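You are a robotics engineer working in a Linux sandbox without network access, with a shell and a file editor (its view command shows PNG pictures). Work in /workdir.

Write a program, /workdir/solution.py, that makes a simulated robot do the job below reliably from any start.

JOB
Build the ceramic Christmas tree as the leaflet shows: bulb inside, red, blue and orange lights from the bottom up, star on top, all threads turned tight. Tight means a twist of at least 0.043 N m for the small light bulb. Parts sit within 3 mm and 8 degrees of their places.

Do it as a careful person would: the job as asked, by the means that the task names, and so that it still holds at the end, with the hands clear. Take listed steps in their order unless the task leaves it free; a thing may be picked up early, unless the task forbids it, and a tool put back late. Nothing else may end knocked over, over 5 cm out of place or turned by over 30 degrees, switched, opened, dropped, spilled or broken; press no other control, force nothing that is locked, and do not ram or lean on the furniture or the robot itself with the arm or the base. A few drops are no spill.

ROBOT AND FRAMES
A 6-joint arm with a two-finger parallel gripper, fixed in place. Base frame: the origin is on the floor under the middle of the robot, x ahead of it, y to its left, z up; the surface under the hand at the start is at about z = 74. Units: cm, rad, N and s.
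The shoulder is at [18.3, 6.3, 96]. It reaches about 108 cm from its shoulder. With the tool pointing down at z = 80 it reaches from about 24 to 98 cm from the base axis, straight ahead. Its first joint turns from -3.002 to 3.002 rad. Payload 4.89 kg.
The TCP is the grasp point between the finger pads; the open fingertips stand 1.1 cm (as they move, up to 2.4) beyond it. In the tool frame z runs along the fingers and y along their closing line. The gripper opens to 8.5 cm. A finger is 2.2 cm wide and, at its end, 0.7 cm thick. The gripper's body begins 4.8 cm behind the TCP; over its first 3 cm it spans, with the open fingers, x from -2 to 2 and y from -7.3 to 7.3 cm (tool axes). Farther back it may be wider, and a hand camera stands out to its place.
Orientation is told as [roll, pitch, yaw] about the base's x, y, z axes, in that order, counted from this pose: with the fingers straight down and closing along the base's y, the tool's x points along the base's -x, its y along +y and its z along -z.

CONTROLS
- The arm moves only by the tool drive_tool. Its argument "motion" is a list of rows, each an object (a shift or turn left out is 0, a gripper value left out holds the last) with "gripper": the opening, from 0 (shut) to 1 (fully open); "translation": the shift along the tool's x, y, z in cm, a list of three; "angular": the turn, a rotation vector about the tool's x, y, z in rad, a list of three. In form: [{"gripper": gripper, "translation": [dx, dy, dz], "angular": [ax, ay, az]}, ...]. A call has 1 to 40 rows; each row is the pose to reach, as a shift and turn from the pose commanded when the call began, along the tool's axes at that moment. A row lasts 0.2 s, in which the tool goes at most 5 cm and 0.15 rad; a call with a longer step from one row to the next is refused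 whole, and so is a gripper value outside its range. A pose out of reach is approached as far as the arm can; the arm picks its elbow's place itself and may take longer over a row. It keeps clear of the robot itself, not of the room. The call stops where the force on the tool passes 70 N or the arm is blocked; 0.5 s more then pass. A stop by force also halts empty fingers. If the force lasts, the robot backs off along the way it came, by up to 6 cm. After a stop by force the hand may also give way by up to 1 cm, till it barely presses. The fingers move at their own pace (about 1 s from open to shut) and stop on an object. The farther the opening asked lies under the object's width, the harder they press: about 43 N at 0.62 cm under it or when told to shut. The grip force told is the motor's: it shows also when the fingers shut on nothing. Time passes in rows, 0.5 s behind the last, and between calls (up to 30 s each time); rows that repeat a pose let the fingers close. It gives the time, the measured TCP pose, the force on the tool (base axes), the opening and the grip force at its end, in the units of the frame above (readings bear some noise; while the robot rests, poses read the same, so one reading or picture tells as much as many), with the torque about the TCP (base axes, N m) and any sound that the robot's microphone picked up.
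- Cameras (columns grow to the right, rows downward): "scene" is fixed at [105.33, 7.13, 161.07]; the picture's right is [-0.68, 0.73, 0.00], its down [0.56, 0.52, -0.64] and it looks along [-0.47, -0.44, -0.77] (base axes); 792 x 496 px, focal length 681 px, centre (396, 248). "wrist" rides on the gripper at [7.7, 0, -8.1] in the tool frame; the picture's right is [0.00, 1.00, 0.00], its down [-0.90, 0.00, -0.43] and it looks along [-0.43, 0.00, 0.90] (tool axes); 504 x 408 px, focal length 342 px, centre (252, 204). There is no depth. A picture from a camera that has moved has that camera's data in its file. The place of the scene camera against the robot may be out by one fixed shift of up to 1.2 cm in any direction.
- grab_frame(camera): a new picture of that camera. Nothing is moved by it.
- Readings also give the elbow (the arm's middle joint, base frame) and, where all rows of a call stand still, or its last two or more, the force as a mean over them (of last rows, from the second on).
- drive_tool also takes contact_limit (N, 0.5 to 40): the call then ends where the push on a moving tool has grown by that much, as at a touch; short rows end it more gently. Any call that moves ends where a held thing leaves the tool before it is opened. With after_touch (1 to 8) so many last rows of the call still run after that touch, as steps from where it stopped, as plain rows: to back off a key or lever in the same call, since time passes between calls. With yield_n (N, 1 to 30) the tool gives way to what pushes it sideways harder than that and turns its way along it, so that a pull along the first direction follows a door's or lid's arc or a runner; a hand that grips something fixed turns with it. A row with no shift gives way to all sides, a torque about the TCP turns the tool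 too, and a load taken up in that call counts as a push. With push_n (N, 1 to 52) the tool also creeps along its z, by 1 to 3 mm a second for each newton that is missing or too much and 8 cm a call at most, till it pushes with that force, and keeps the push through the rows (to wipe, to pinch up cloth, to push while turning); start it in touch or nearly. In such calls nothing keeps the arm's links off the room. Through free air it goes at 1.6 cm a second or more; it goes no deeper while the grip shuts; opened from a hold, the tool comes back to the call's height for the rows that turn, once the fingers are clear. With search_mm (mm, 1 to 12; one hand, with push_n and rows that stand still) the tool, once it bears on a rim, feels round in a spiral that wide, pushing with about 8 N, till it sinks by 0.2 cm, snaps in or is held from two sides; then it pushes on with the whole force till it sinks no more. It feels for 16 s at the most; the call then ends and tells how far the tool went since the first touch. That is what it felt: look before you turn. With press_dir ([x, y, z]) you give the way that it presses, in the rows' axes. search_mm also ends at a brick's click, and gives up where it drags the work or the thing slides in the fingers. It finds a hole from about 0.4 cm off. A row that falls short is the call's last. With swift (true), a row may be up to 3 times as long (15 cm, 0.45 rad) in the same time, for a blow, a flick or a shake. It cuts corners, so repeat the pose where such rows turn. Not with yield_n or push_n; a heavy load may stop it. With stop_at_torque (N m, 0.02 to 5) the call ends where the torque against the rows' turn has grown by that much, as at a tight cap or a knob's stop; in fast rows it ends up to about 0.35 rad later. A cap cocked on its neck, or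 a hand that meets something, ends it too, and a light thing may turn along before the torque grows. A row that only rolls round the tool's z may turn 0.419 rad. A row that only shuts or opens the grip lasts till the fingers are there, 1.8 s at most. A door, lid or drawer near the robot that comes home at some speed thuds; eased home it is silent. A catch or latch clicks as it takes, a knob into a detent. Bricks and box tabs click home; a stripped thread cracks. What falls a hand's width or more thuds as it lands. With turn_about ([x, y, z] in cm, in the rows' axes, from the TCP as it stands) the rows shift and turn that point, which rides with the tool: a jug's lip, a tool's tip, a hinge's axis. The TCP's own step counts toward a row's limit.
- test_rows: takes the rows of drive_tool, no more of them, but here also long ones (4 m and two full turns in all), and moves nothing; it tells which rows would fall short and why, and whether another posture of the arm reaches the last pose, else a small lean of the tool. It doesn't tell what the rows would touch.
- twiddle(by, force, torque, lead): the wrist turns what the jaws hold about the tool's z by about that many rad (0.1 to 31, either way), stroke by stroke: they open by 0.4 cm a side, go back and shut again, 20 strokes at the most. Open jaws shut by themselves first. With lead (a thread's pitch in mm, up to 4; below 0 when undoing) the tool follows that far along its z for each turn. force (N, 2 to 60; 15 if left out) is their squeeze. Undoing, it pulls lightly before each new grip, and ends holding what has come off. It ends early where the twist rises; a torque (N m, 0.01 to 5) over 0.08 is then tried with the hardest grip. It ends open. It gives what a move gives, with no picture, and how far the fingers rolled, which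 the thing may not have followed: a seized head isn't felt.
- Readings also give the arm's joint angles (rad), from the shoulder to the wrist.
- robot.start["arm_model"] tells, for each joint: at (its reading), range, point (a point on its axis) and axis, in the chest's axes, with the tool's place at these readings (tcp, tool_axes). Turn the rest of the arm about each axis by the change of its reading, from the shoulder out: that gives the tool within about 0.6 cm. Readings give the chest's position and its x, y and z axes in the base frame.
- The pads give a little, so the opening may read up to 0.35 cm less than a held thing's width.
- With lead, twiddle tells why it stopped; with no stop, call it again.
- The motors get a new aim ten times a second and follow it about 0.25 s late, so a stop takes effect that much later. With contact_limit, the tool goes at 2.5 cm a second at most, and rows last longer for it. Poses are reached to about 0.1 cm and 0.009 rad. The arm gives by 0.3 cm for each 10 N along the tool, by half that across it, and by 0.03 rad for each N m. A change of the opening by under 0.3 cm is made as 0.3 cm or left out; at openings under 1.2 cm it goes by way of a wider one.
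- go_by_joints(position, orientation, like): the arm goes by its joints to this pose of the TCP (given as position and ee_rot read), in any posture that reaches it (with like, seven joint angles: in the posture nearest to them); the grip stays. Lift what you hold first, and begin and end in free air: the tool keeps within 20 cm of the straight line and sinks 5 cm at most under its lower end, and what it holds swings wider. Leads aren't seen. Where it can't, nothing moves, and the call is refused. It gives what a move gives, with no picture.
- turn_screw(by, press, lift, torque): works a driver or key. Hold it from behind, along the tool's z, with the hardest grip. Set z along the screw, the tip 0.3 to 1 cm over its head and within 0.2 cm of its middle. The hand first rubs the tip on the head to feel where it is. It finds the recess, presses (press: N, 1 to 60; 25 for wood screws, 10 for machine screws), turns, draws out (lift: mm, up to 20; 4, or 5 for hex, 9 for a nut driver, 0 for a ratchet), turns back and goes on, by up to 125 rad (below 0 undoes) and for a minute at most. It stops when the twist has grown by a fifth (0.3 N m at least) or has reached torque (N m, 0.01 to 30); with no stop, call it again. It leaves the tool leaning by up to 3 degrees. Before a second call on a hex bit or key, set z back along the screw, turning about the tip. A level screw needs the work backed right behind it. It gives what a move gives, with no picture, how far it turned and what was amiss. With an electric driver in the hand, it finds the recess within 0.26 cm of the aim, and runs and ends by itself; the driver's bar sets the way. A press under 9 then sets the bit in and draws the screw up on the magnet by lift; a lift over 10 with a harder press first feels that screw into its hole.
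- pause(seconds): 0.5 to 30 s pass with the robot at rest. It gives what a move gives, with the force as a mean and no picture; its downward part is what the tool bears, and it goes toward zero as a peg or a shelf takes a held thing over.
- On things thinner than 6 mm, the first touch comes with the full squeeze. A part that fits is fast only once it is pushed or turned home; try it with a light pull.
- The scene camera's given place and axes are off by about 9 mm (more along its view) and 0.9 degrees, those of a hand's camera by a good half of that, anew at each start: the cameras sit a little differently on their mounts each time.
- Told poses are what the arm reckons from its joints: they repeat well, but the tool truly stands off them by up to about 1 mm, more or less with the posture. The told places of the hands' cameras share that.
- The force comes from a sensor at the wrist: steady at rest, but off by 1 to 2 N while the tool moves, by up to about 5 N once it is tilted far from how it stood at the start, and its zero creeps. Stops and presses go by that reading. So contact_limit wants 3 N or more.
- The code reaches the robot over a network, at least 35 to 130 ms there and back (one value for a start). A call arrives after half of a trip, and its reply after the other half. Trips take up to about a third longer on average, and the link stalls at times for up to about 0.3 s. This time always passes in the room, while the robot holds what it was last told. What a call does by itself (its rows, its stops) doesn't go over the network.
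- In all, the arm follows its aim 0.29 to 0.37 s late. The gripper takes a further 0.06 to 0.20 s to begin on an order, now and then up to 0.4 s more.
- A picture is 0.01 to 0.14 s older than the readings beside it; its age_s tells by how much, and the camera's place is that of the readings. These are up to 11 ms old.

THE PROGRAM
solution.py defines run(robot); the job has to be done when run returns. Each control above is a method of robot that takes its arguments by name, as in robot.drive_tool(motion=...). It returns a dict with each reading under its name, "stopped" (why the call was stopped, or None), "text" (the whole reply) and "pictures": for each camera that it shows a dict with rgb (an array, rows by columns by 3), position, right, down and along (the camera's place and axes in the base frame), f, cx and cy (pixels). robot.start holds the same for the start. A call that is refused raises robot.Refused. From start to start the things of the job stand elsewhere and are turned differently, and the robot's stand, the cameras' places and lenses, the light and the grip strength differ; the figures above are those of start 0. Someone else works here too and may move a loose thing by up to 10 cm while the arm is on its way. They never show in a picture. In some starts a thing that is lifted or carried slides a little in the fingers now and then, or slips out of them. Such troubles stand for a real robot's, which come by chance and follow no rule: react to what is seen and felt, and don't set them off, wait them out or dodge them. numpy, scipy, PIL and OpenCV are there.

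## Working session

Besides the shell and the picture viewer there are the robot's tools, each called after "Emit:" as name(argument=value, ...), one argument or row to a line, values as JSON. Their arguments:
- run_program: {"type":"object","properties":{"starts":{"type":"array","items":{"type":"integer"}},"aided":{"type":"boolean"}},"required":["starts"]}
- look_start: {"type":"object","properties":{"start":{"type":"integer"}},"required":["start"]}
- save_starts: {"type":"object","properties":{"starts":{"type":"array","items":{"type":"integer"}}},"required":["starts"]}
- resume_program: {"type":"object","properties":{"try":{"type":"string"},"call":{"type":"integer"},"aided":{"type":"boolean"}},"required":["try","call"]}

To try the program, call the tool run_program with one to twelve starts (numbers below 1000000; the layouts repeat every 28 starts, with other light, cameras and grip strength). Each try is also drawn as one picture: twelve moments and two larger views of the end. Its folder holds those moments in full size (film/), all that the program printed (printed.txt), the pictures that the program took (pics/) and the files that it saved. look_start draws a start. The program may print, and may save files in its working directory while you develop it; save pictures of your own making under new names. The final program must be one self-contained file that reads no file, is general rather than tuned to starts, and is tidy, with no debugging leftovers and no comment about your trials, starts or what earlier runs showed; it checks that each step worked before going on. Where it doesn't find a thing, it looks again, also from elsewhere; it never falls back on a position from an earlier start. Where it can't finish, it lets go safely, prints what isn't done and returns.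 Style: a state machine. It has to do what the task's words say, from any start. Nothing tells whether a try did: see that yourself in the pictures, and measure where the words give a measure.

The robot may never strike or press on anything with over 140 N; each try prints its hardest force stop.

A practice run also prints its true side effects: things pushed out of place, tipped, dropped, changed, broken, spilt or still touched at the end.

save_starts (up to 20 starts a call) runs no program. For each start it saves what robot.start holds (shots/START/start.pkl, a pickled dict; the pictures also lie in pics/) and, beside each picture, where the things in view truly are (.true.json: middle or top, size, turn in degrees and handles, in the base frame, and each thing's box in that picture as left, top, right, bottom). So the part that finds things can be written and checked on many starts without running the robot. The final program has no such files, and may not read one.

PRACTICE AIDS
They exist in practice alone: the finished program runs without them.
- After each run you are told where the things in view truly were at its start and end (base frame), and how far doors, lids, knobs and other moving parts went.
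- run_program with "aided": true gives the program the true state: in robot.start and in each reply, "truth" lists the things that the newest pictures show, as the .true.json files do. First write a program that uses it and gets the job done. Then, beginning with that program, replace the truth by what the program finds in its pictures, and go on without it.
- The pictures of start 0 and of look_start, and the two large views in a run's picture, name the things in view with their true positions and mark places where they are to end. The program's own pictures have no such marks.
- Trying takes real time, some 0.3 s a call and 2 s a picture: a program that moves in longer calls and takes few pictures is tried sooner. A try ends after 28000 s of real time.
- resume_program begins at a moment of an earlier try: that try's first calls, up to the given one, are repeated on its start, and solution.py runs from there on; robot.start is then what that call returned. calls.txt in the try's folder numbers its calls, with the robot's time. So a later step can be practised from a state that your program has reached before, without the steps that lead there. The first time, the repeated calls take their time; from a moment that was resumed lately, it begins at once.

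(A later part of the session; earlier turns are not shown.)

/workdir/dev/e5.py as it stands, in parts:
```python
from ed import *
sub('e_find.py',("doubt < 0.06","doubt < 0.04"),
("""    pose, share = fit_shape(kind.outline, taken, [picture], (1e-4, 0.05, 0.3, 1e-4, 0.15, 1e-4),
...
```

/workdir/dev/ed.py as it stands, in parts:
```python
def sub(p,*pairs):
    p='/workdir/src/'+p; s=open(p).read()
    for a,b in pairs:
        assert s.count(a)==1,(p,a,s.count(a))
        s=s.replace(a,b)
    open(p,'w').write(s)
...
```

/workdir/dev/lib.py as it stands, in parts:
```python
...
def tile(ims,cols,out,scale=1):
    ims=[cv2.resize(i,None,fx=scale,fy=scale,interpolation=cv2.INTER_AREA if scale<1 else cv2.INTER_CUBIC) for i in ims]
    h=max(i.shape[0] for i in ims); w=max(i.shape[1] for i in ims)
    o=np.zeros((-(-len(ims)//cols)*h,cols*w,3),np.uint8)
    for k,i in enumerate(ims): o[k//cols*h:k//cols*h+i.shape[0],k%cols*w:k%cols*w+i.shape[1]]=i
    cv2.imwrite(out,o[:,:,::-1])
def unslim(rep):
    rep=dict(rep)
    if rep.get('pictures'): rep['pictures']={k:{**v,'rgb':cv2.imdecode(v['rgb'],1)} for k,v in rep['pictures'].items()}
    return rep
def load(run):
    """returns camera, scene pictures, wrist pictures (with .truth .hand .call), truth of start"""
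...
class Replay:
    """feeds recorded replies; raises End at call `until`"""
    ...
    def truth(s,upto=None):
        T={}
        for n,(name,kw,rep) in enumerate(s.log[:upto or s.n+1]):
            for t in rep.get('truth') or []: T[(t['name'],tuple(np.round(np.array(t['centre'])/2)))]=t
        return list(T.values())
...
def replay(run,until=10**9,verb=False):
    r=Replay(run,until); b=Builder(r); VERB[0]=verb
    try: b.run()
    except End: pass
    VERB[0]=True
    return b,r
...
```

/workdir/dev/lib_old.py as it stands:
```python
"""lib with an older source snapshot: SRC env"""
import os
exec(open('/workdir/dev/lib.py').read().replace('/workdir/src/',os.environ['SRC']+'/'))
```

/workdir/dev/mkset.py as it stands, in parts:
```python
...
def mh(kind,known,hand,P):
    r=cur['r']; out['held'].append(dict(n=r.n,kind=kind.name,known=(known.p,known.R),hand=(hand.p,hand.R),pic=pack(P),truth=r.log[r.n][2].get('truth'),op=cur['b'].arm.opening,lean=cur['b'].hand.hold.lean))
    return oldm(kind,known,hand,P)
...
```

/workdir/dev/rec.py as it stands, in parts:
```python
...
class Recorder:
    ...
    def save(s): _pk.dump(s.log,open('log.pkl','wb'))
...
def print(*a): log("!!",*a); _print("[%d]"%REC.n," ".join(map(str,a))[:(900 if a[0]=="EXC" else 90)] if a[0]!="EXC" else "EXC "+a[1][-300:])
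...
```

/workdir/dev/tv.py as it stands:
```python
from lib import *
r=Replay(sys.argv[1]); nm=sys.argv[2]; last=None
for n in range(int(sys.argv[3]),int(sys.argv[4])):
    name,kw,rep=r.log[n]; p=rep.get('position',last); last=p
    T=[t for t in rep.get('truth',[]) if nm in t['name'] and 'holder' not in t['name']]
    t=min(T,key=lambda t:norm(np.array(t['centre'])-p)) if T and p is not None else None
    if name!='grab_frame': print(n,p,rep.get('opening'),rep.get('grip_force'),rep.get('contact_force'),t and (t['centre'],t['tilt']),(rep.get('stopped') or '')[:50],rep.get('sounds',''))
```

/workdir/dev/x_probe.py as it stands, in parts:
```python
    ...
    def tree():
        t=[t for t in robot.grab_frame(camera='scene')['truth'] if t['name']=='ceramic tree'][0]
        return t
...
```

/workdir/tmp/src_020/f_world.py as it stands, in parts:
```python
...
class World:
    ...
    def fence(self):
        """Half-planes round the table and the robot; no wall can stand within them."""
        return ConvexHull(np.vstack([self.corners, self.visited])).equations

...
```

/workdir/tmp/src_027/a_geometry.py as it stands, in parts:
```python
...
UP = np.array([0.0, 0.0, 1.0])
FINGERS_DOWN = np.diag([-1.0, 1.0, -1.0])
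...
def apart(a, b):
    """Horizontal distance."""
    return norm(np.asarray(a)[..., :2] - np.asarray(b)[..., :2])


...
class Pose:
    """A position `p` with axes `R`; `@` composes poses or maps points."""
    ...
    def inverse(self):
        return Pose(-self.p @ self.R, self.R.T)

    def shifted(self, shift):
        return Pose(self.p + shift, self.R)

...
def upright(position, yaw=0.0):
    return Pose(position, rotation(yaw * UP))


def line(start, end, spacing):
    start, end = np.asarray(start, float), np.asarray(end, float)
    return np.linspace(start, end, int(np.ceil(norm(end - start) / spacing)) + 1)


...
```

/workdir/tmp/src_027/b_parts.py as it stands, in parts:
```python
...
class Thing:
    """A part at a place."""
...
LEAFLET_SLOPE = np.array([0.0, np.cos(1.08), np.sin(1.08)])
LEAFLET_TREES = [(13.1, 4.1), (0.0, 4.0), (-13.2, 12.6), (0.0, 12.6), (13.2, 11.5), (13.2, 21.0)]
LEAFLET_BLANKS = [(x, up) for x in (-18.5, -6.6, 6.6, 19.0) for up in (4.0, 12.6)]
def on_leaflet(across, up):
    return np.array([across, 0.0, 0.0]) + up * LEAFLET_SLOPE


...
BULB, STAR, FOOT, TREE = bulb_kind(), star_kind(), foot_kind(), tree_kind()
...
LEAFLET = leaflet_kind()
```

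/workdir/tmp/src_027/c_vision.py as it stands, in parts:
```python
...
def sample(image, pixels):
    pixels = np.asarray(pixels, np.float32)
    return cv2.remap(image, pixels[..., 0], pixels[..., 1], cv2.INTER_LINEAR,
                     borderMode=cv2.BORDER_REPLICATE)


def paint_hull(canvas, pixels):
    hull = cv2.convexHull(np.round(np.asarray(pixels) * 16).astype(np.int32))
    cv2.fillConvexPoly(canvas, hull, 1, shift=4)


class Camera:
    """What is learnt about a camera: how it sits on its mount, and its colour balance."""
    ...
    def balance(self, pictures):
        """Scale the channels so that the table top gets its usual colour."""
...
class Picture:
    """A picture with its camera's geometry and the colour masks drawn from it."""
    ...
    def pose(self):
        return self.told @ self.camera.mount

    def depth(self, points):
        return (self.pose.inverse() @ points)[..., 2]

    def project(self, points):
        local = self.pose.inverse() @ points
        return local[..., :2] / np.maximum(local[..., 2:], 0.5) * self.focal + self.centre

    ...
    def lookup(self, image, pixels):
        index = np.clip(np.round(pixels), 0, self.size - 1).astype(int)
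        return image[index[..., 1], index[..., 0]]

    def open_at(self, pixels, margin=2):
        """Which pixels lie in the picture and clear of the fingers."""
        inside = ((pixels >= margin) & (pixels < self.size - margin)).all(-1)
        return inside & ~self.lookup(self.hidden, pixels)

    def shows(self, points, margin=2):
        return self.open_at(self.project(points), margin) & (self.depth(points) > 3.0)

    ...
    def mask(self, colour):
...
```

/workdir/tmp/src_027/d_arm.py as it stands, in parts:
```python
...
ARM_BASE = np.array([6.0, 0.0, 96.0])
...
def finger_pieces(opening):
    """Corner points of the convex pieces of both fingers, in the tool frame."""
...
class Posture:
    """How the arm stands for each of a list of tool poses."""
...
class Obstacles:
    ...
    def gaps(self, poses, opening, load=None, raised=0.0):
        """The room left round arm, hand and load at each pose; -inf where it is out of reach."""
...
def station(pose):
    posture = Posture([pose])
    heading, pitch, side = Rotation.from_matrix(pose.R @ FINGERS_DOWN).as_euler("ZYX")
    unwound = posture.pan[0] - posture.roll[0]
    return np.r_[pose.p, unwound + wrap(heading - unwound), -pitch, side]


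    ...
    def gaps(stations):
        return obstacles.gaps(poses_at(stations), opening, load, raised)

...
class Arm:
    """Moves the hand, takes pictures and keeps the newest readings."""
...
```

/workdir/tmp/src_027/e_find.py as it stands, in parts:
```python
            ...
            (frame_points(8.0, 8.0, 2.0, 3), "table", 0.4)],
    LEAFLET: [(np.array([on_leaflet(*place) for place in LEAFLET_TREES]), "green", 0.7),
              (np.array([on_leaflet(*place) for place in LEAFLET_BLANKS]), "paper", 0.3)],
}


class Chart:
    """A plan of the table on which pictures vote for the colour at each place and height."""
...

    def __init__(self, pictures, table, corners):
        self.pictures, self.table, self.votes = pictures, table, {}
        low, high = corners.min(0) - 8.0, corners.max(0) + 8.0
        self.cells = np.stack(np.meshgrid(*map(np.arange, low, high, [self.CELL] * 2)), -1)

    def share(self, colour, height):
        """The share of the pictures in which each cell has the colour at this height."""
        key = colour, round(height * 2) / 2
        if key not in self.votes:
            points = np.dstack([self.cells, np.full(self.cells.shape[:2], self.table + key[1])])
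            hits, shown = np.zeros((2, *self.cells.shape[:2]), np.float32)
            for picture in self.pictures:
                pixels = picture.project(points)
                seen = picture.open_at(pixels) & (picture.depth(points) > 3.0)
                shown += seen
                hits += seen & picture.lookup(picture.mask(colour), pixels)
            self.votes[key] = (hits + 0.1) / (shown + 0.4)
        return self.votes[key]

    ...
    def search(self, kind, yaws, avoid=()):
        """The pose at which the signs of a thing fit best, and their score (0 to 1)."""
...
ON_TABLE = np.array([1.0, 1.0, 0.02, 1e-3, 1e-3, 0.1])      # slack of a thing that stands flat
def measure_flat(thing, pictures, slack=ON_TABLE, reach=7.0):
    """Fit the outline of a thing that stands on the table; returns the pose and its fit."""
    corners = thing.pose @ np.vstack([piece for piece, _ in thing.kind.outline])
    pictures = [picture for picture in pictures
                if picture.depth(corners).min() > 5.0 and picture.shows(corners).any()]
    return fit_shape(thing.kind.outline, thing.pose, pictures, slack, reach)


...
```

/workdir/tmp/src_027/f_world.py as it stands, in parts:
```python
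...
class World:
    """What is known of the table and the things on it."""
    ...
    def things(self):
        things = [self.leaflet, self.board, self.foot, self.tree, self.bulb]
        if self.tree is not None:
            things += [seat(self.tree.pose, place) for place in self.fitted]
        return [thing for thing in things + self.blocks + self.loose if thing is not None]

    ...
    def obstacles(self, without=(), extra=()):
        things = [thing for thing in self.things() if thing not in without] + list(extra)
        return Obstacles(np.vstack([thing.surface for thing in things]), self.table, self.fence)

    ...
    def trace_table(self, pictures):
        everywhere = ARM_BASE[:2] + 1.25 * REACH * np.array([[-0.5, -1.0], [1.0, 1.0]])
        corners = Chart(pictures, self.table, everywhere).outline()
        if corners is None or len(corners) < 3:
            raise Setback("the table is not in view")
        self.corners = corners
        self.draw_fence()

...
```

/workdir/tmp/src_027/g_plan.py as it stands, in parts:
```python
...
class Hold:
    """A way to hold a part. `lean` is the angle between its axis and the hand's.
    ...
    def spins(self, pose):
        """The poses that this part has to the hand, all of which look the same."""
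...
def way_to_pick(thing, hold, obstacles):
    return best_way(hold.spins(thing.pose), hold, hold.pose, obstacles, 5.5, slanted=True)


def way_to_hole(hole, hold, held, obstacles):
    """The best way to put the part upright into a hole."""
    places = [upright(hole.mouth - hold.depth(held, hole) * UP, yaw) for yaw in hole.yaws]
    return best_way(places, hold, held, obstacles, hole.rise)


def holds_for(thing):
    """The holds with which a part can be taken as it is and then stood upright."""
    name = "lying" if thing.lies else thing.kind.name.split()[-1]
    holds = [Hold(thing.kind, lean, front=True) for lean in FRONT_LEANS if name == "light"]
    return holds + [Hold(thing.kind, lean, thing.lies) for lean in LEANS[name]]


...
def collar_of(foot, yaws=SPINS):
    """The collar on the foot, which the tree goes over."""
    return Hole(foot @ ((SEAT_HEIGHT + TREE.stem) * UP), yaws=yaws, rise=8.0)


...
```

View /tmp/a.png

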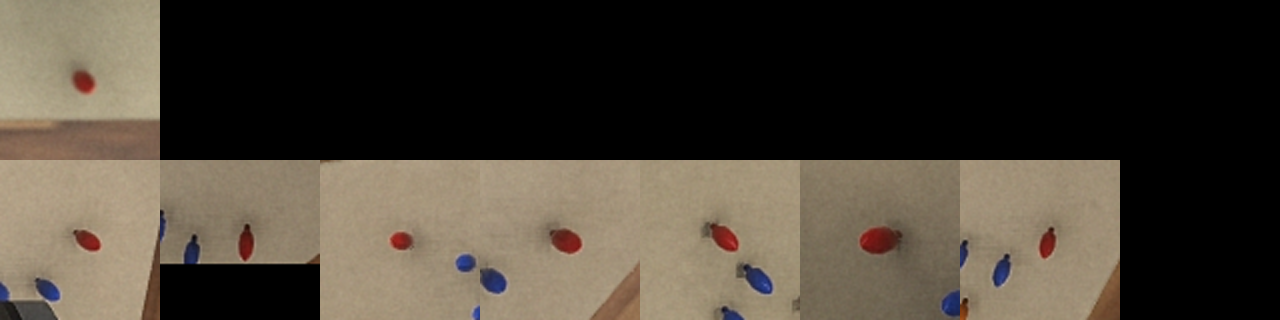

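```bash
cd /workdir/dev; cat > r2.py <<'EOF'
from lib import *
b,r=replay('027_start31',160)
w=b.world; tree=w.tree
print('tree',tree.pose.p,apart(tree.pose.p,ARM_BASE),'foot',w.foot.pose.p,'corners',w.corners, 'fence depth',w.fence.depth(tree.pose.p))
around, bare = w.obstacles([tree]), w.obstacles([tree, w.foot, w.bulb])
for h in holds_for(tree):
    a=way_to_pick(tree,h,around); c=way_to_hole(collar_of(w.foot.pose),h,h.pose,bare)
    print(h.lean,a and round(a.worth,2),c and round(c.worth,2))
pickle.dump((w.corners,),open('/tmp/c.pkl','wb'))
EOF
python r2.py & cat > r3.py <<'EOF'
from lib import *
old=Arm.try_travel
def new(s,goal,obstacles,opening=None):
    ok=old(s,goal,obstacles,opening)
    if not ok: print('fail at',s.robot.n,'from',station(s.pose),'to',station(goal),'gaps',obstacles.gaps([s.pose,goal],s.opening),'spare',Posture([s.pose,goal]).spare,'op',s.opening)
    return ok
Arm.try_travel=new
b,r=replay('027_start33',324)
EOF
python r3.py; wait; python tv.py 027_start33 red 0 200 | awk '{print}' | grep -E "\[59\.[0-9], -(29|30)" | sed -n '1p;$p'
```

```text
place_tree: the hand does not get at the tree
tree [ 95.65 -55.03  73.93] 105.19019374363224 foot [ 69.26 -43.95  73.99] corners [[125.75 -35.  ]
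 [115.75 -29.5 ]
 [  0.75 -29.5 ]
 [  0.25 -99.5 ]
 [116.75 -96.5 ]
 [124.75 -90.5 ]] fence depth 29.5
0.0 None 1.15
0.2 None 1.15
0.4 None 1.15
0.6 None 1.15
0.8 None 1.15
0.95 None 1.15
1.1 None 1.15
1.2 None 1.15
place_tree: the tree is not where it was
fit_light: a red light is not to be seen
fail at 319 from [ 66.82 -43.03  87.11  -2.09   0.4    0.  ] to [ 50.17 -60.78  83.87  -2.83  -0.21   0.  ] gaps [0.92 2.43] spare [14.93 17.59] op 2.24
fit_light: no free way to a place to look from
10 [70.61, -35.6, 114.37] 8.51 0.0 [-0.3, -0.3, 0.8] ([59.6, -30.0, 75.9], 0)  
198 [88.95, -29.55, 107.83] 8.51 0.1 [-0.4, 0.2, 1.5] ([59.6, -30.0, 75.9], 0)  
```

```bash
cd /workdir/dev; cat > r2.py <<'EOF'
from lib import *
b,r=replay('027_start31',160)
w=b.world; tree=w.tree
around=w.obstacles([tree])
print([ (t.kind.name,t.pose.p.round(0).tolist()) for t in w.things() if apart(t.pose.p,tree.pose.p)<35])
for lean in (0.6,0.8,0.95,1.1,1.2,1.3,1.45,1.57):
    h=Hold(TREE,lean)
    hands=[p@h.pose.inverse() for p in h.spins(tree.pose)]
    sp=Posture(hands).spare; g=around.gaps(hands,h.opening); sp2=Posture([x.shifted(5.5*UP) for x in hands]).spare
    k=np.argsort(-sp)[:4]; print(lean,'spare',sp[k],sp2[k],'gaps',g[k], 'self',w.obstacles().gaps([hands[k[0]]],h.opening))
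print('later'); b,r=replay('027_start31',201); w=b.world; print(w.tree.pose.p,[ (t.kind.name,t.pose.p.round(0).tolist()) for t in w.things() if apart(t.pose.p,tree.pose.p)<35])
EOF
python r2.py
```

```text
place_tree: the hand does not get at the tree
[('leaflet', [102.0, -53.0, 74.0]), ('foot', [69.0, -44.0, 74.0]), ('tree', [96.0, -55.0, 74.0]), ('bulb', [69.0, -44.0, 78.0])]
0.6 spare [-1.4  -1.55 -1.79 -2.23] [-2.41 -2.55 -2.81 -3.23] gaps [-inf -inf -inf -inf] self [-inf]
0.8 spare [1.87 1.65 1.42 0.76] [1.16 0.94 0.69 0.06] gaps [1.68 2.51 0.99 2.88] self [0.93]
0.95 spare [3.5  3.24 3.   2.21] [3.05 2.79 2.53 1.76] gaps [1.44 2.34 0.7  2.82] self [0.94]
1.1 spare [4.33 4.04 3.74 2.87] [4.16 3.87 3.56 2.7 ] gaps [1.2  2.12 0.19 2.76] self [0.94]
1.2 spare [4.4  4.12 3.73 2.86] [4.43 4.14 3.75 2.89] gaps [ 1.02  1.94 -0.08  2.73] self [0.94]
1.3 spare [4.09 3.82 3.32 2.49] [4.32 4.04 3.54 2.71] gaps [ 0.83  1.53 -0.45  1.77] self [0.83]
1.45 spare [2.93 2.69 1.98 1.27] [3.44 3.2  2.48 1.77] gaps [-2.29 -2.28 -2.57 -1.78] self [-2.29]
1.57 spare [ 1.44  1.25  0.36 -0.22] [2.16 1.96 1.06 0.48] gaps [-3.64 -4.03 -2.44  -inf] self [-3.64]
later
place_tree: the hand does not get at the tree
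[ 95.66 -55.09  73.87] [('leaflet', [73.0, -77.0, 74.0]), ('foot', [69.0, -44.0, 74.0]), ('tree', [96.0, -55.0, 74.0]), ('bulb', [69.0, -44.0, 78.0])]
```

```bash
cd /workdir/dev; cat sets.py; cat mkset.py; ls /workdir/tmp; python - <<'EOF'
from lib import *
r=Replay('027_start31')
for t in r.truth(60): 
    if 'peg light' not in t['name'] or 'holder' in t['name']: print(t)
EOF
```

```text
from lib import *
import lib
def unpack(d):
    cam=Camera(); cam.mount=Pose(*d['mount']); cam.gain=d['gain']; p,R=d['told']
    P=Picture(dict(rgb=cv2.imdecode(d['rgb'],1),position=p,right=R[:,0],down=R[:,1],along=R[:,2],f=d['f'],cx=d['centre'][0]+.5,cy=d['centre'][1]+.5),cam)
    P.hidden=np.unpackbits(d['hidden'])[:P.rgb.shape[0]*P.rgb.shape[1]].reshape(P.rgb.shape[:2])>0
    return P
def sets(what,pat='*'):
    for f in sorted(glob.glob(f'/workdir/tmp/sets/{pat}.pkl')):
        for d in pickle.load(open(f,'rb'))[what]: yield f.split('/')[-1][:-4],d
def world_of(d):
    w=World(); w.board=Thing(BOARD,Pose()); w.table=d['table']; w.corners=d['corners']; w.leaflet=Thing(LEAFLET,Pose(*d['leaflet']))
    w.tree=d['tree'] and Thing(TREE,Pose(*d['tree'])); w.foot=d['foot'] and Thing(FOOT,Pose(*d['foot'])); return w
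NAMES={'bulb':'small light bulb','star':'tree star'}
def tname(k): return NAMES.get(k.name) or k.name.replace(' light',' peg light')
MID={'bulb':2.6,'star':3.35}
"""dump find_loose inputs and in-hand looks of replayed aided runs"""
from lib_old import *
import lib_old as lib, os
def pack(P): return dict(rgb=cv2.imencode('.png',P.rgb)[1],told=(P.told.p,P.told.R),f=P.focal,centre=P.centre,hidden=np.packbits(P.hidden),mount=(P.camera.mount.p,P.camera.mount.R),gain=P.camera.gain)
oldf=World.find_loose; oldm=lib.measure_held; cur={}
def fl(s,pictures,*a):
    r=cur['r']; T={}
    k=r.n; c=0
    while c<len(pictures)+(1 if len(pictures)>2 else 0) and k>0:
        if r.log[k][0]=='grab_frame':
            c+=1
            for t in r.log[k][2].get('truth') or []: T[(t['name'],tuple(np.round(np.array(t['centre'])/1.5)))]=t
        k-=1
    out['loose'].append(dict(n=r.n,pics=[pack(P) for P in pictures],truth=list(T.values()),table=s.table,corners=s.corners,leaflet=(s.leaflet.pose.p,s.leaflet.pose.R),tree=s.tree and (s.tree.pose.p,s.tree.pose.R),foot=s.foot and (s.foot.pose.p,s.foot.pose.R)))
    return oldf(s,pictures,*a)
def mh(kind,known,hand,P):
    r=cur['r']; out['held'].append(dict(n=r.n,kind=kind.name,known=(known.p,known.R),hand=(hand.p,hand.R),pic=pack(P),truth=r.log[r.n][2].get('truth'),op=cur['b'].arm.opening,lean=cur['b'].hand.hold.lean))
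    return oldm(kind,known,hand,P)
World.find_loose=fl; lib.measure_held=mh
os.makedirs('/workdir/tmp/sets',exist_ok=True)
for run in sys.argv[1:]:
    out=dict(loose=[],held=[]); r=Replay(run); b=Builder(r); cur.update(r=r,b=b); VERB[0]=False
    try: b.run()
    except End: pass
    pickle.dump(out,open(f'/workdir/tmp/sets/{run}.pkl','wb')); print(run,r.n,len(r.log),len(out['loose']),len(out['held']),flush=True)
a.png
b.png
cal12.npy
cal_025_start13.pkl
cal_025_start16.pkl
cal_025_start18.pkl
cal_025_start24.pkl
heldtree.pkl
ht27.pkl
m0.png
m12.png
m18.png
m24.png
m6.png
sets
src_020
src_022
src_023
src_025
src_027
{'name': 'ceramic tree foot', 'centre': [67.1, -50.8, 76.8], 'size': [14.4, 14.4, 5.7], 'yaw': 88.0, 'tilt': 0, 'foot_top_z': [74.0, 79.7]}
{'name': 'ceramic tree', 'centre': [95.7, -55.1, 83.9], 'size': [18.8, 18.8, 19.9], 'yaw': 40.0, 'tilt': 0, 'foot_top_z': [74.0, 93.9]}
{'name': 'tree star', 'centre': [43.4, -72.4, 78.1], 'size': [4.8, 1.2, 6.7], 'yaw': 176.0, 'tilt': 0, 'foot_top_z': [74.8, 81.5]}
{'name': 'small light bulb', 'centre': [62.3, -65.2, 75.1], 'size': [2.2, 2.2, 5.2], 'yaw': 111.0, 'tilt': 90, 'foot_top_z': [74.0, 76.2]}
```

```bash
cd /workdir/dev; cat > mksweep.py <<'EOF'
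"""store first-sweep pictures of runs"""
from lib import *
import os
os.makedirs('/workdir/tmp/sweeps',exist_ok=True)
for d in sorted(glob.glob('/workdir/runs/02[2-9]_*')+glob.glob('/workdir/runs/0[3-9]*')):
    run=d.split('/')[-1]
    if os.path.exists(f'/workdir/tmp/sweeps/{run}.pkl') or not os.path.exists(d+'/log.pkl'): continue
    log=pickle.load(open(d+'/log.pkl','rb')); out=[]; T={}
    for n,(name,kw,rep) in enumerate(log[:60]):
        if 'position' in rep: st=(rep['position'],rep['ee_rot'],rep['opening'])
        for t in rep.get('truth') or []: T.setdefault((t['name'],tuple(np.round(t['centre']))),t)
        if name=='grab_frame':
            if 'wrist' in rep['pictures'] and st[0][2]<103: break
            out.append((rep['pictures'],st))
    if len(out)>8: pickle.dump((out,list(T.values())),open(f'/workdir/tmp/sweeps/{run}.pkl','wb'))
EOF
python mksweep.py; cat > sweeps.py <<'EOF'
from lib import *
def sweeps(pat='*'):
    for f in sorted(glob.glob(f'/workdir/tmp/sweeps/{pat}.pkl')):
        out,T=pickle.load(open(f,'rb')); cam,sc=Camera(),Camera(); S,W=[],[]
        for pics,(p,e,op) in out:
            pose=Pose(p,Rotation.from_euler('xyz',e).as_matrix()@FINGERS_DOWN); pics=unslim({'pictures':pics})['pictures']
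            if 'scene' in pics: S.append(Picture(pics['scene'],sc))
            else: W.append(Picture(pics['wrist'],cam,[pose@q for q in finger_pieces(min(op,8.5))]))
        sc.balance(S[:1]); cam.balance(W); w=World(); w.trace_table(S[-1:]+W)
        yield f.split('/')[-1][:-4],w,S[-1],W,T
EOF
cat > r4.py <<'EOF'
from sweeps import *
for k,(run,w,S,W,T) in enumerate(sweeps()):
    if k%2!=int(sys.argv[1]): continue
    ch=Chart(W,w.table,w.corners); yaws=np.arange(0,2*np.pi,0.04)
    p,s=ch.search(LEAFLET,yaws); p2,s2=ch.search(LEAFLET,yaws[::2],[(p.p,10)])
    q,share=measure_flat(Thing(LEAFLET,p),W,1.5*ON_TABLE,9.0)
    print(run[:3],run[9:],len(W),p.p[:2].round(0),'%.2f s %.2f next %.2f share %.2f'%(p.yaw,s,s2,share),flush=True)
EOF
python r4.py 0 > /tmp/o0.txt & python r4.py 1 > /tmp/o1.txt; wait; cat /tmp/o0.txt /tmp/o1.txt | sort -k2,2n | tr -s ' '
```

```text
022 1 15 [ 80. -80.] -3.08 s 0.68 next 0.58 share 0.45
022 6 12 [ 78. -78.] 3.12 s 0.61 next 0.51 share 0.58
022 10 15 [ 71. -80.] -3.08 s 0.60 next 0.50 share 0.61
022 13 13 [ 75. -72.] -2.96 s 0.65 next 0.55 share 0.70
023 13 16 [ 75. -72.] -3.00 s 0.60 next 0.48 share 0.67
025 13 13 [ 75. -72.] -3.00 s 0.62 next 0.53 share 0.67
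022 14 12 [ 71. -67.] -2.96 s 0.62 next 0.51 share 0.55
023 15 9 [ 95. -69.] -3.08 s 0.63 next 0.49 share 0.63
025 15 10 [ 95. -69.] -3.04 s 0.60 next 0.52 share 0.55
023 16 8 [ 70. -76.] -3.12 s 0.61 next 0.46 share 0.56
025 16 7 [ 70. -76.] -3.12 s 0.64 next 0.49 share 0.68
026 16 13 [ 70. -76.] 3.12 s 0.67 next 0.47 share 0.62
022 18 11 [ 80. -75.] -3.08 s 0.62 next 0.52 share 0.85
023 18 12 [ 80. -76.] -3.04 s 0.57 next 0.53 share 0.69
025 18 11 [ 80. -75.] -3.04 s 0.62 next 0.52 share 0.72
023 19 15 [ 62. -70.] -2.96 s 0.60 next 0.46 share 0.64
025 19 15 [ 62. -70.] -2.96 s 0.59 next 0.46 share 0.60
023 20 13 [ 70. -80.] 3.08 s 0.63 next 0.47 share 0.27
024 20 13 [ 70. -80.] 3.08 s 0.58 next 0.46 share 0.41
023 21 14 [ 80. -66.] 3.00 s 0.55 next 0.51 share 0.70
025 21 14 [ 80. -66.] 3.00 s 0.55 next 0.51 share 0.68
023 22 14 [ 69. -78.] 2.96 s 0.64 next 0.50 share 0.63
025 22 13 [ 69. -78.] 2.96 s 0.61 next 0.49 share 0.69
023 24 13 [ 72. -78.] -3.04 s 0.69 next 0.55 share 0.56
025 24 13 [ 72. -78.] -3.04 s 0.73 next 0.57 share 0.72
023 26 13 [ 72. -72.] 3.08 s 0.55 next 0.51 share 0.50
025 26 14 [ 72. -71.] 3.08 s 0.58 next 0.48 share 0.53
023 27 14 [ 69. -76.] -2.84 s 0.66 next 0.52 share 0.44
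025 27 14 [ 69. -75.] -2.84 s 0.65 next 0.53 share 0.44
027 27 13 [ 69. -75.] -2.88 s 0.62 next 0.53 share 0.56
027 28 13 [ 62. -70.] -3.12 s 0.63 next 0.48 share 0.52
027 29 15 [ 80. -80.] -3.08 s 0.63 next 0.62 share 0.55
027 30 14 [ 71. -70.] 3.08 s 0.61 next 0.49 share 0.31
027 31 12 [102. -52.] 2.84 s 0.50 next 0.48 share 0.04
027 32 14 [ 58. -78.] -3.00 s 0.58 next 0.50 share 0.63
027 33 14 [ 71. -67.] -3.04 s 0.63 next 0.52 share 0.45
027 34 11 [ 78. -78.] 3.12 s 0.59 next 0.51 share 0.54
027 35 14 [ 71. -70.] -3.08 s 0.65 next 0.51 share 0.56
027 36 15 [ 78. -70.] 3.08 s 0.64 next 0.48 share 0.60
027 37 14 [ 73. -70.] -3.08 s 0.57 next 0.51 share 0.55
027 38 13 [ 71. -81.] -3.08 s 0.63 next 0.49 share 0.37
```

```bash
cd /workdir/dev; cat > r5.py <<'EOF'
from sweeps import *
ims=[]
for pat in ('025_start18','027_start31','027_start29'):
  for run,w,S,W,T in sweeps(pat):
    ch=Chart(W,w.table,w.corners); yaws=np.arange(0,2*np.pi,0.04)
    p,s=ch.search(LEAFLET,yaws,[((102,-52),15)] if '31' in run else [])
    q,share=measure_flat(Thing(LEAFLET,p),W,1.5*ON_TABLE,9.0); print(run,q.p,q.yaw,s,share)
    X,U=np.meshgrid(np.linspace(26,-26,416) if 0 else np.linspace(-26,26,416),np.linspace(33,-3,288))
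    pts=q@(X[...,None]*[1,0,0]+U[...,None]*LEAFLET_SLOPE)
    acc=np.zeros((288,416,3)); cnt=np.zeros((288,416,1))
    for P in W:
        px=P.project(pts); ok=P.shows(pts)[...,None]; acc+=sample(P.rgb,px)*ok; cnt+=ok
    ims+=[(acc/np.maximum(cnt,1)).astype(np.uint8),sample(S.rgb,S.project(pts)),cv2.applyColorMap((cnt[...,0]*30).clip(0,255).astype(np.uint8),cv2.COLORMAP_JET)[...,::-1]]
tile(ims,3,'/tmp/a.png')
EOF
python r5.py
```

```text
025_start18 [ 80.88 -76.26  74.02] -3.0593312498996665 0.6191385 0.7212121212121212
027_start31 [ 72.31 -76.72  73.98] 3.1255459768636604 0.48869655 0.49612403100775193
027_start29 [ 80.56 -81.34  74.02] -3.099485527018142 0.630255 0.5458937198067633
```

View /tmp/a.png

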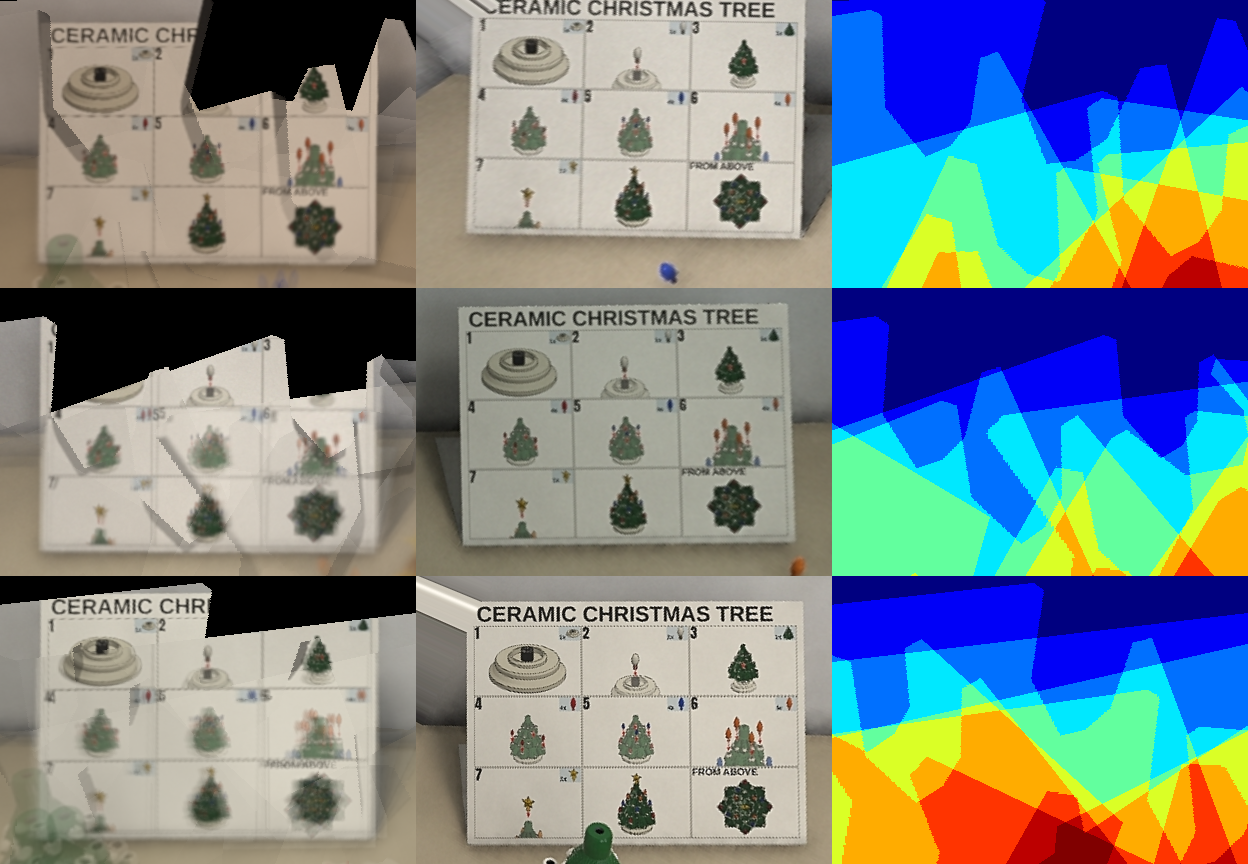

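```bash
cd /workdir/dev; python - <<'EOF'
from ed import *
sub('e_find.py',
('''    LEAFLET: [(np.array([on_leaflet(*place) for place in LEAFLET_TREES]), "green", 0.7),
              (np.array([on_leaflet(*place) for place in LEAFLET_BLANKS]), "paper", 0.3)],
''','''    LEAFLET: [(np.array([on_leaflet(*place) for place in LEAFLET_TREES]), "green", 0.7),
              (np.array([on_leaflet(*place) for place in LEAFLET_BLANKS]), "paper", 0.3),
              (np.array([on_leaflet(*place) for place in LEAFLET_BLANKS]), "table", -0.2),
              (line([-18.0, -2.5, 0.0], [18.0, -2.5, 0.0], 7.0), "table", 0.2)],
'''),
('''    def __init__(self, pictures, table, corners):
        self.pictures, self.table, self.votes = pictures, table, {}
''','''    def __init__(self, pictures, table, corners, without=None):
        """A thing that is given as `without` has no vote, and hides what is behind it."""
        self.pictures, self.table, self.votes = pictures, table, {}
        self.covers = [np.zeros(picture.hidden.shape, np.uint8) for picture in pictures]
        for picture, cover in zip(pictures, self.covers):
            if without is not None and picture.depth(without.surface).max() > 3.0:
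                paint_hull(cover, picture.project(without.surface))
'''),
('''            for picture in self.pictures:
                pixels = picture.project(points)
                seen = picture.open_at(pixels) & (picture.depth(points) > 3.0)
''','''            for picture, cover in zip(self.pictures, self.covers):
                pixels = picture.project(points)
                seen = picture.open_at(pixels) & (picture.depth(points) > 3.0)
                seen &= picture.lookup(cover, pixels) == 0
'''))
EOF
cat > r4.py <<'EOF'
from sweeps import *
for k,(run,w,S,W,T) in enumerate(sweeps('02[257]*')):
    if k%2!=int(sys.argv[1]): continue
    t=[t for t in T if t['name']=='ceramic tree'][0]; tree=Thing(TREE,upright((*t['centre'][:2],74.)))
    ch=Chart(W,w.table,w.corners,tree); yaws=np.arange(0,2*np.pi,0.04)
    p,s=ch.search(LEAFLET,yaws); p2,s2=ch.search(LEAFLET,yaws[::2],[(p.p,7)])
    q,share=measure_flat(Thing(LEAFLET,p),W,1.5*ON_TABLE,9.0)
    print(run[9:],p.p[:2].round(0),'%.2f s %.2f next %.2f d %.0f share %.2f'%(p.yaw,s,s2,apart(p.p,p2.p),share),flush=True)
EOF
python r4.py 0 > /tmp/o0.txt & python r4.py 1 > /tmp/o1.txt; wait; cat /tmp/o0.txt /tmp/o1.txt | sort -k1,1n | tr -s ' '
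```

```text
1 [ 80. -80.] -3.08 s 0.87 next 0.60 d 14 share 0.45
6 [ 78. -78.] 3.12 s 0.80 next 0.54 d 14 share 0.58
10 [ 71. -80.] -3.08 s 0.79 next 0.58 d 13 share 0.61
13 [ 75. -72.] -2.96 s 0.83 next 0.63 d 13 share 0.70
13 [ 75. -72.] -3.00 s 0.80 next 0.63 d 13 share 0.67
14 [ 71. -67.] -2.96 s 0.80 next 0.55 d 13 share 0.55
15 [ 95. -69.] -3.04 s 0.76 next 0.63 d 13 share 0.55
16 [ 70. -76.] -3.12 s 0.82 next 0.61 d 13 share 0.68
18 [ 80. -75.] -3.04 s 0.81 next 0.59 d 14 share 0.72
18 [ 80. -75.] -3.08 s 0.81 next 0.59 d 13 share 0.85
19 [ 62. -70.] -2.96 s 0.78 next 0.59 d 15 share 0.60
21 [ 80. -66.] 3.00 s 0.71 next 0.59 d 13 share 0.69
22 [ 69. -78.] 2.96 s 0.80 next 0.60 d 13 share 0.69
24 [ 72. -78.] -3.04 s 0.93 next 0.60 d 14 share 0.72
26 [ 72. -71.] 3.08 s 0.76 next 0.55 d 13 share 0.53
27 [ 69. -75.] -2.84 s 0.84 next 0.57 d 12 share 0.44
27 [ 69. -75.] -2.88 s 0.81 next 0.58 d 12 share 0.56
28 [ 62. -70.] -3.12 s 0.82 next 0.61 d 14 share 0.52
29 [ 80. -80.] -3.08 s 0.83 next 0.55 d 13 share 0.55
30 [ 71. -70.] 3.08 s 0.79 next 0.56 d 13 share 0.31
31 [ 71. -76.] -3.12 s 0.66 next 0.51 d 14 share 0.50
32 [ 58. -78.] -3.00 s 0.75 next 0.55 d 13 share 0.63
33 [ 71. -67.] -3.04 s 0.81 next 0.54 d 13 share 0.45
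34 [ 78. -78.] 3.12 s 0.77 next 0.59 d 14 share 0.54
35 [ 71. -70.] -3.08 s 0.84 next 0.58 d 14 share 0.56
36 [ 78. -70.] 3.04 s 0.81 next 0.61 d 13 share 0.61
37 [ 73. -70.] -3.08 s 0.76 next 0.57 d 13 share 0.55
38 [ 71. -81.] -3.08 s 0.81 next 0.56 d 13 share 0.37
```

```bash
cd /workdir/dev; ls /workdir/tmp/sets | tr '\n' ' '; cat ev1.py; python - <<'EOF'
s=open('mkset.py').read()
s=s.replace("def mh(kind,known,hand,P):","def mh(kind,known,last,hand,P):").replace("known=(known.p,known.R),","known=(known.p,known.R),last=(last.p,last.R),").replace("return oldm(kind,known,hand,P)","return oldm(kind,known,last,hand,P)").replace("lean=cur['b'].hand.hold.lean)","lean=cur['b'].hand.hold.lean,lying=cur['b'].hand.hold.lying)")
open('mkset.py','w').write(s)
EOF
export SRC=/workdir/tmp/src_027; (python mkset.py 027_start{27,28,29,30,31,32} | grep ^027 > /tmp/o0.txt &  python mkset.py 027_start{33,34,35,36,37,38} | grep ^027 > /tmp/o1.txt; wait); cat /tmp/o0.txt /tmp/o1.txt
```

```text
019_start0.pkl 019_start17.pkl 019_start23.pkl 019_start25.pkl 019_start4.pkl 019_start8.pkl 020_start10.pkl 020_start11.pkl 020_start18.pkl 020_start3.pkl 020_start6.pkl 020_start7.pkl 020_start9.pkl from sets import *
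from multiprocessing import Pool
def one(a):
    run,d=a; pics=[unpack(p) for p in d['pics']]; w=world_of(d); shares=[]
    old=lib.measure_small
    def ms(*a):
        r=old(*a); shares.append(r); return r
    lib.measure_small=ms
    F=w.find_loose(pics); lib.measure_small=old; out=[]; errs=[]
    T=[t for t in d['truth'] if t['name'] in map(tname,SMALL_KINDS) and t['centre'][2]<80.5]
    for f in F:
        c=f.pose@(MID.get(f.kind.name,1.9)*UP); cs=[t for t in T if t['name']==tname(f.kind)]
        t=min(cs,key=lambda t:norm(t['centre']-c),default=None)
        sh=min(shares,key=lambda r:9e9 if r[0] is None else norm(r[0]@(f.kind.spot*UP)-f.spot))[1]
        if t is None or norm(t['centre']-c)>2: out.append(f'FALSE {f.kind.name} {c} {sh:.2f}'); continue
        t['hit']=1; e=norm(t['centre']-c); errs.append((f.kind.name.split()[-1],len(pics)>2,e,sh))
        if e>0.4 or abs(np.degrees(f.pose.tilt)-t['tilt'])>12: out.append(f'OFF {f.kind.name} {c} {t["centre"]} tilt {np.degrees(f.pose.tilt):.0f}/{t["tilt"]} {sh:.2f}')
    if len(pics)>2: out+=[f'MISS {t["name"]} {t["centre"]} tilt {t["tilt"]}' for t in T if 'hit' not in t]
    return run,d['n'],len(pics),out,errs
if __name__=='__main__':
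    E=[]
    for run,n,k,out,errs in Pool(2).imap(one,sets('loose',sys.argv[1] if len(sys.argv)>1 else '*')):
        E+=errs
        if out: print(run,n,k,'; '.join(out))
    for kind in ('light','bulb','star'):
        for far in (0,1):
            e=np.array([x[2:] for x in E if x[0]==kind and x[1]==far])
            if len(e): print(kind,far,len(e),'err',np.percentile(e[:,0],[50,95,100]),'share',np.percentile(e[:,1],[0,5,50]))
Still running in the background as job /tmp/bash_jobs.1000/e70e8182d4f1 (pid 7612).
```

Emit:
save_starts(
  starts=[100,101,102,103,104,105,106,107,108,109,110,111,112,113,114,115,116,117,118,119],
)

```text
shots/100: start.pkl, pics/000_scene.true.json, pics/000_wrist.true.json
shots/101: start.pkl, pics/000_scene.true.json, pics/000_wrist.true.json
shots/102: start.pkl, pics/000_scene.true.json, pics/000_wrist.true.json
shots/103: start.pkl, pics/000_scene.true.json, pics/000_wrist.true.json
shots/104: start.pkl, pics/000_scene.true.json, pics/000_wrist.true.json
shots/105: start.pkl, pics/000_scene.true.json, pics/000_wrist.true.json
shots/106: start.pkl, pics/000_scene.true.json, pics/000_wrist.true.json
shots/107: start.pkl, pics/000_scene.true.json, pics/000_wrist.true.json
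shots/108: start.pkl, pics/000_scene.true.json, pics/000_wrist.true.json
shots/109: start.pkl, pics/000_scene.true.json, pics/000_wrist.true.json
shots/110: start.pkl, pics/000_scene.true.json, pics/000_wrist.true.json
shots/111: start.pkl, pics/000_scene.true.json, pics/000_wrist.true.json
shots/112: start.pkl, pics/000_scene.true.json, pics/000_wrist.true.json
shots/113: start.pkl, pics/000_scene.true.json, pics/000_wrist.true.json
shots/114: start.pkl, pics/000_scene.true.json, pics/000_wrist.true.json
shots/115: start.pkl, pics/000_scene.true.json, pics/000_wrist.true.json
shots/116: start.pkl, pics/000_scene.true.json, pics/000_wrist.true.json
shots/117: start.pkl, pics/000_scene.true.json, pics/000_wrist.true.json
shots/118: start.pkl, pics/000_scene.true.json, pics/000_wrist.true.json
shots/119: start.pkl, pics/000_scene.true.json, pics/000_wrist.true.json
```

```bash
sleep 200; cat /tmp/o0.txt /tmp/o1.txt
```

```text
027_start27 777 778 26 23
027_start28 532 533 18 21
027_start29 573 574 21 21
027_start30 517 518 17 19
027_start31 519 520 19 17
027_start32 523 524 18 17
027_start33 633 634 20 19
027_start34 498 499 16 20
027_start35 479 480 16 18
027_start36 627 628 21 24
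027_start37 470 471 17 16
027_start38 496 497 18 18
```

Emit:
save_starts(
  starts=[120,121,122,123,124,125,126,127,128,129,130,131,132,133,134,135,136,137,138,139],
)

```text
shots/120: start.pkl, pics/000_scene.true.json, pics/000_wrist.true.json
shots/121: start.pkl, pics/000_scene.true.json, pics/000_wrist.true.json
shots/122: start.pkl, pics/000_scene.true.json, pics/000_wrist.true.json
shots/123: start.pkl, pics/000_scene.true.json, pics/000_wrist.true.json
shots/124: start.pkl, pics/000_scene.true.json, pics/000_wrist.true.json
shots/125: start.pkl, pics/000_scene.true.json, pics/000_wrist.true.json
shots/126: start.pkl, pics/000_scene.true.json, pics/000_wrist.true.json
shots/127: start.pkl, pics/000_scene.true.json, pics/000_wrist.true.json
shots/128: start.pkl, pics/000_scene.true.json, pics/000_wrist.true.json
shots/129: start.pkl, pics/000_scene.true.json, pics/000_wrist.true.json
shots/130: start.pkl, pics/000_scene.true.json, pics/000_wrist.true.json
shots/131: start.pkl, pics/000_scene.true.json, pics/000_wrist.true.json
shots/132: start.pkl, pics/000_scene.true.json, pics/000_wrist.true.json
shots/133: start.pkl, pics/000_scene.true.json, pics/000_wrist.true.json
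shots/134: start.pkl, pics/000_scene.true.json, pics/000_wrist.true.json
shots/135: start.pkl, pics/000_scene.true.json, pics/000_wrist.true.json
shots/136: start.pkl, pics/000_scene.true.json, pics/000_wrist.true.json
shots/137: start.pkl, pics/000_scene.true.json, pics/000_wrist.true.json
shots/138: start.pkl, pics/000_scene.true.json, pics/000_wrist.true.json
shots/139: start.pkl, pics/000_scene.true.json, pics/000_wrist.true.json
```

Emit:
save_starts(
  starts=[140,141,142,143,144,145,146,147,148,149,150,151,152,153,154,155,156,157,158,159],
)

```text
shots/140: start.pkl, pics/000_scene.true.json, pics/000_wrist.true.json
shots/141: start.pkl, pics/000_scene.true.json, pics/000_wrist.true.json
shots/142: start.pkl, pics/000_scene.true.json, pics/000_wrist.true.json
shots/143: start.pkl, pics/000_scene.true.json, pics/000_wrist.true.json
shots/144: start.pkl, pics/000_scene.true.json, pics/000_wrist.true.json
shots/145: start.pkl, pics/000_scene.true.json, pics/000_wrist.true.json
shots/146: start.pkl, pics/000_scene.true.json, pics/000_wrist.true.json
shots/147: start.pkl, pics/000_scene.true.json, pics/000_wrist.true.json
shots/148: start.pkl, pics/000_scene.true.json, pics/000_wrist.true.json
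shots/149: start.pkl, pics/000_scene.true.json, pics/000_wrist.true.json
shots/150: start.pkl, pics/000_scene.true.json, pics/000_wrist.true.json
shots/151: start.pkl, pics/000_scene.true.json, pics/000_wrist.true.json
shots/152: start.pkl, pics/000_scene.true.json, pics/000_wrist.true.json
shots/153: start.pkl, pics/000_scene.true.json, pics/000_wrist.true.json
shots/154: start.pkl, pics/000_scene.true.json, pics/000_wrist.true.json
shots/155: start.pkl, pics/000_scene.true.json, pics/000_wrist.true.json
shots/156: start.pkl, pics/000_scene.true.json, pics/000_wrist.true.json
shots/157: start.pkl, pics/000_scene.true.json, pics/000_wrist.true.json
shots/158: start.pkl, pics/000_scene.true.json, pics/000_wrist.true.json
shots/159: start.pkl, pics/000_scene.true.json, pics/000_wrist.true.json
```

Emit:
save_starts(
  starts=[160,161,162,163,164,165,166,167,168,169,170,171,172,173,174,175,176,177,178,179],
)

```text
shots/160: start.pkl, pics/000_scene.true.json, pics/000_wrist.true.json
shots/161: start.pkl, pics/000_scene.true.json, pics/000_wrist.true.json
shots/162: start.pkl, pics/000_scene.true.json, pics/000_wrist.true.json
shots/163: start.pkl, pics/000_scene.true.json, pics/000_wrist.true.json
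shots/164: start.pkl, pics/000_scene.true.json, pics/000_wrist.true.json
shots/165: start.pkl, pics/000_scene.true.json, pics/000_wrist.true.json
shots/166: start.pkl, pics/000_scene.true.json, pics/000_wrist.true.json
shots/167: start.pkl, pics/000_scene.true.json, pics/000_wrist.true.json
shots/168: start.pkl, pics/000_scene.true.json, pics/000_wrist.true.json
shots/169: start.pkl, pics/000_scene.true.json, pics/000_wrist.true.json
shots/170: start.pkl, pics/000_scene.true.json, pics/000_wrist.true.json
shots/171: start.pkl, pics/000_scene.true.json, pics/000_wrist.true.json
shots/172: start.pkl, pics/000_scene.true.json, pics/000_wrist.true.json
shots/173: start.pkl, pics/000_scene.true.json, pics/000_wrist.true.json
shots/174: start.pkl, pics/000_scene.true.json, pics/000_wrist.true.json
shots/175: start.pkl, pics/000_scene.true.json, pics/000_wrist.true.json
shots/176: start.pkl, pics/000_scene.true.json, pics/000_wrist.true.json
shots/177: start.pkl, pics/000_scene.true.json, pics/000_wrist.true.json
shots/178: start.pkl, pics/000_scene.true.json, pics/000_wrist.true.json
shots/179: start.pkl, pics/000_scene.true.json, pics/000_wrist.true.json
```

```bash
cd /workdir/dev
cat > r6.py <<'EOF'
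from lib import *
rows=[]
for s in list(range(28))+list(range(100,180)):
    st=pickle.load(open(f'/workdir/shots/{s}/start.pkl','rb')); row=[s]
    for nm in ('wrist','scene'):
        c=Camera(); P=Picture(st['pictures'][nm],c); c.balance([P]); g=c.gain
        m=P.mask('table'); grey=P.rgb[...,1].astype(np.float32)
        noise=np.std((grey-cv2.GaussianBlur(grey,(0,0),1.5))[cv2.erode(m.astype(np.uint8),np.ones((9,9),np.uint8))>0]) if m.sum()>2000 else 0
        gr=np.abs(cv2.Laplacian(cv2.GaussianBlur(grey,(0,0),.5),cv2.CV_32F)); gs=np.hypot(cv2.Sobel(grey,cv2.CV_32F,1,0),cv2.Sobel(grey,cv2.CV_32F,0,1))/8
        e=gs>np.percentile(gs,99); sharp=gr[e].mean()/gs[e].mean()
        row+=[145/g[1],np.log(g[0]/g[1]),np.log(g[2]/g[1]),noise*g[1],sharp,P.focal,m.mean()]
    w=World()
    try: w.trace_table([P]); area=ConvexHull(w.corners).volume
    except Setback: area=0
    rows.append(row+[area]+list(st['position']))
A=np.array(rows); np.save('/tmp/light.npy',A)
names=[f'{c}_{n}' for c in 'ws' for n in ('bright','r','b','noise','sharp','f','tab')]+['area','x','y','z']
old=A[:,0]<100
for k,n in enumerate(names):
    o=np.argsort(A[:,k+1]); print('%-9s old %.2f..%.2f'%(n,A[old,k+1].min(),A[old,k+1].max()),'low',[(int(A[i,0]),round(float(A[i,k+1]),2)) for i in o[:3]],'high',[(int(A[i,0]),round(float(A[i,k+1]),2)) for i in o[-3:]])
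EOF
python r6.py
```

```text
w_bright  old 119.00..202.00 low [(114, 110.0), (161, 115.0), (108, 119.0)] high [(129, 196.0), (10, 201.0), (16, 202.0)]
w_r       old -0.06..0.07 low [(106, -0.07), (18, -0.06), (117, -0.05)] high [(147, 0.05), (12, 0.05), (15, 0.07)]
w_b       old -0.05..0.02 low [(132, -0.08), (130, -0.05), (15, -0.05)] high [(109, 0.02), (102, 0.02), (18, 0.02)]
w_noise   old 0.71..2.72 low [(121, 0.65), (18, 0.71), (169, 0.71)] high [(125, 3.16), (162, 5.48), (111, nan)]
w_sharp   old 0.39..1.44 low [(25, 0.39), (15, 0.39), (21, 0.4)] high [(118, 1.48), (130, 1.49), (177, 1.56)]
w_f       old 342.50..342.50 low [(0, 342.5), (1, 342.5), (2, 342.5)] high [(177, 342.5), (178, 342.5), (179, 342.5)]
w_tab     old 0.01..0.69 low [(162, 0.01), (27, 0.01), (111, 0.01)] high [(168, 0.71), (169, 0.72), (151, 0.75)]
s_bright  old 115.00..186.00 low [(109, 109.0), (112, 114.0), (20, 115.0)] high [(8, 165.0), (166, 169.0), (19, 186.0)]
s_r       old -0.06..0.05 low [(10, -0.06), (117, -0.03), (17, -0.03)] high [(167, 0.05), (171, 0.05), (13, 0.05)]
s_b       old -0.03..0.03 low [(104, -0.05), (177, -0.05), (126, -0.04)] high [(10, 0.03), (133, 0.03), (17, 0.03)]
s_noise   old 0.96..2.20 low [(6, 0.96), (151, 0.98), (23, 0.99)] high [(122, 2.36), (161, 2.36), (121, 2.68)]
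s_sharp   old 0.72..1.57 low [(24, 0.72), (164, 0.74), (177, 0.75)] high [(173, 1.61), (116, 1.68), (108, 1.68)]
s_f       old 458.70..681.40 low [(143, 422.3), (174, 427.1), (146, 427.5)] high [(163, 681.4), (172, 681.4), (173, 681.4)]
s_tab     old 0.17..0.51 low [(115, 0.17), (25, 0.17), (122, 0.19)] high [(110, 0.48), (11, 0.49), (21, 0.51)]
area      old 4573.25..9035.00 low [(100, 2516.62), (161, 2776.38), (105, 2928.75)] high [(137, 8605.5), (6, 8873.75), (27, 9035.0)]
x         old 3.69..64.88 low [(167, 2.29), (1, 3.69), (6, 4.37)] high [(126, 64.19), (27, 64.88), (122, 65.17)]
y         old -55.91..19.35 low [(137, -60.28), (151, -56.5), (142, -56.37)] high [(122, 15.01), (27, 19.35), (152, 21.87)]
z         old 86.79..109.55 low [(27, 86.79), (169, 98.86), (115, 99.12)] high [(166, 109.5), (9, 109.55), (161, 109.72)]
numpy/_core/_methods.py:222: RuntimeWarning: Degrees of freedom <= 0 for slice
  ret = _var(a, axis=axis, dtype=dtype, out=out, ddof=ddof,
numpy/_core/_methods.py:180: RuntimeWarning: invalid value encountered in divide
  arrmean = um.true_divide(arrmean, div, out=arrmean,
numpy/_core/_methods.py:214: RuntimeWarning: invalid value encountered in divide
  ret = ret.dtype.type(ret / rcount)
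```

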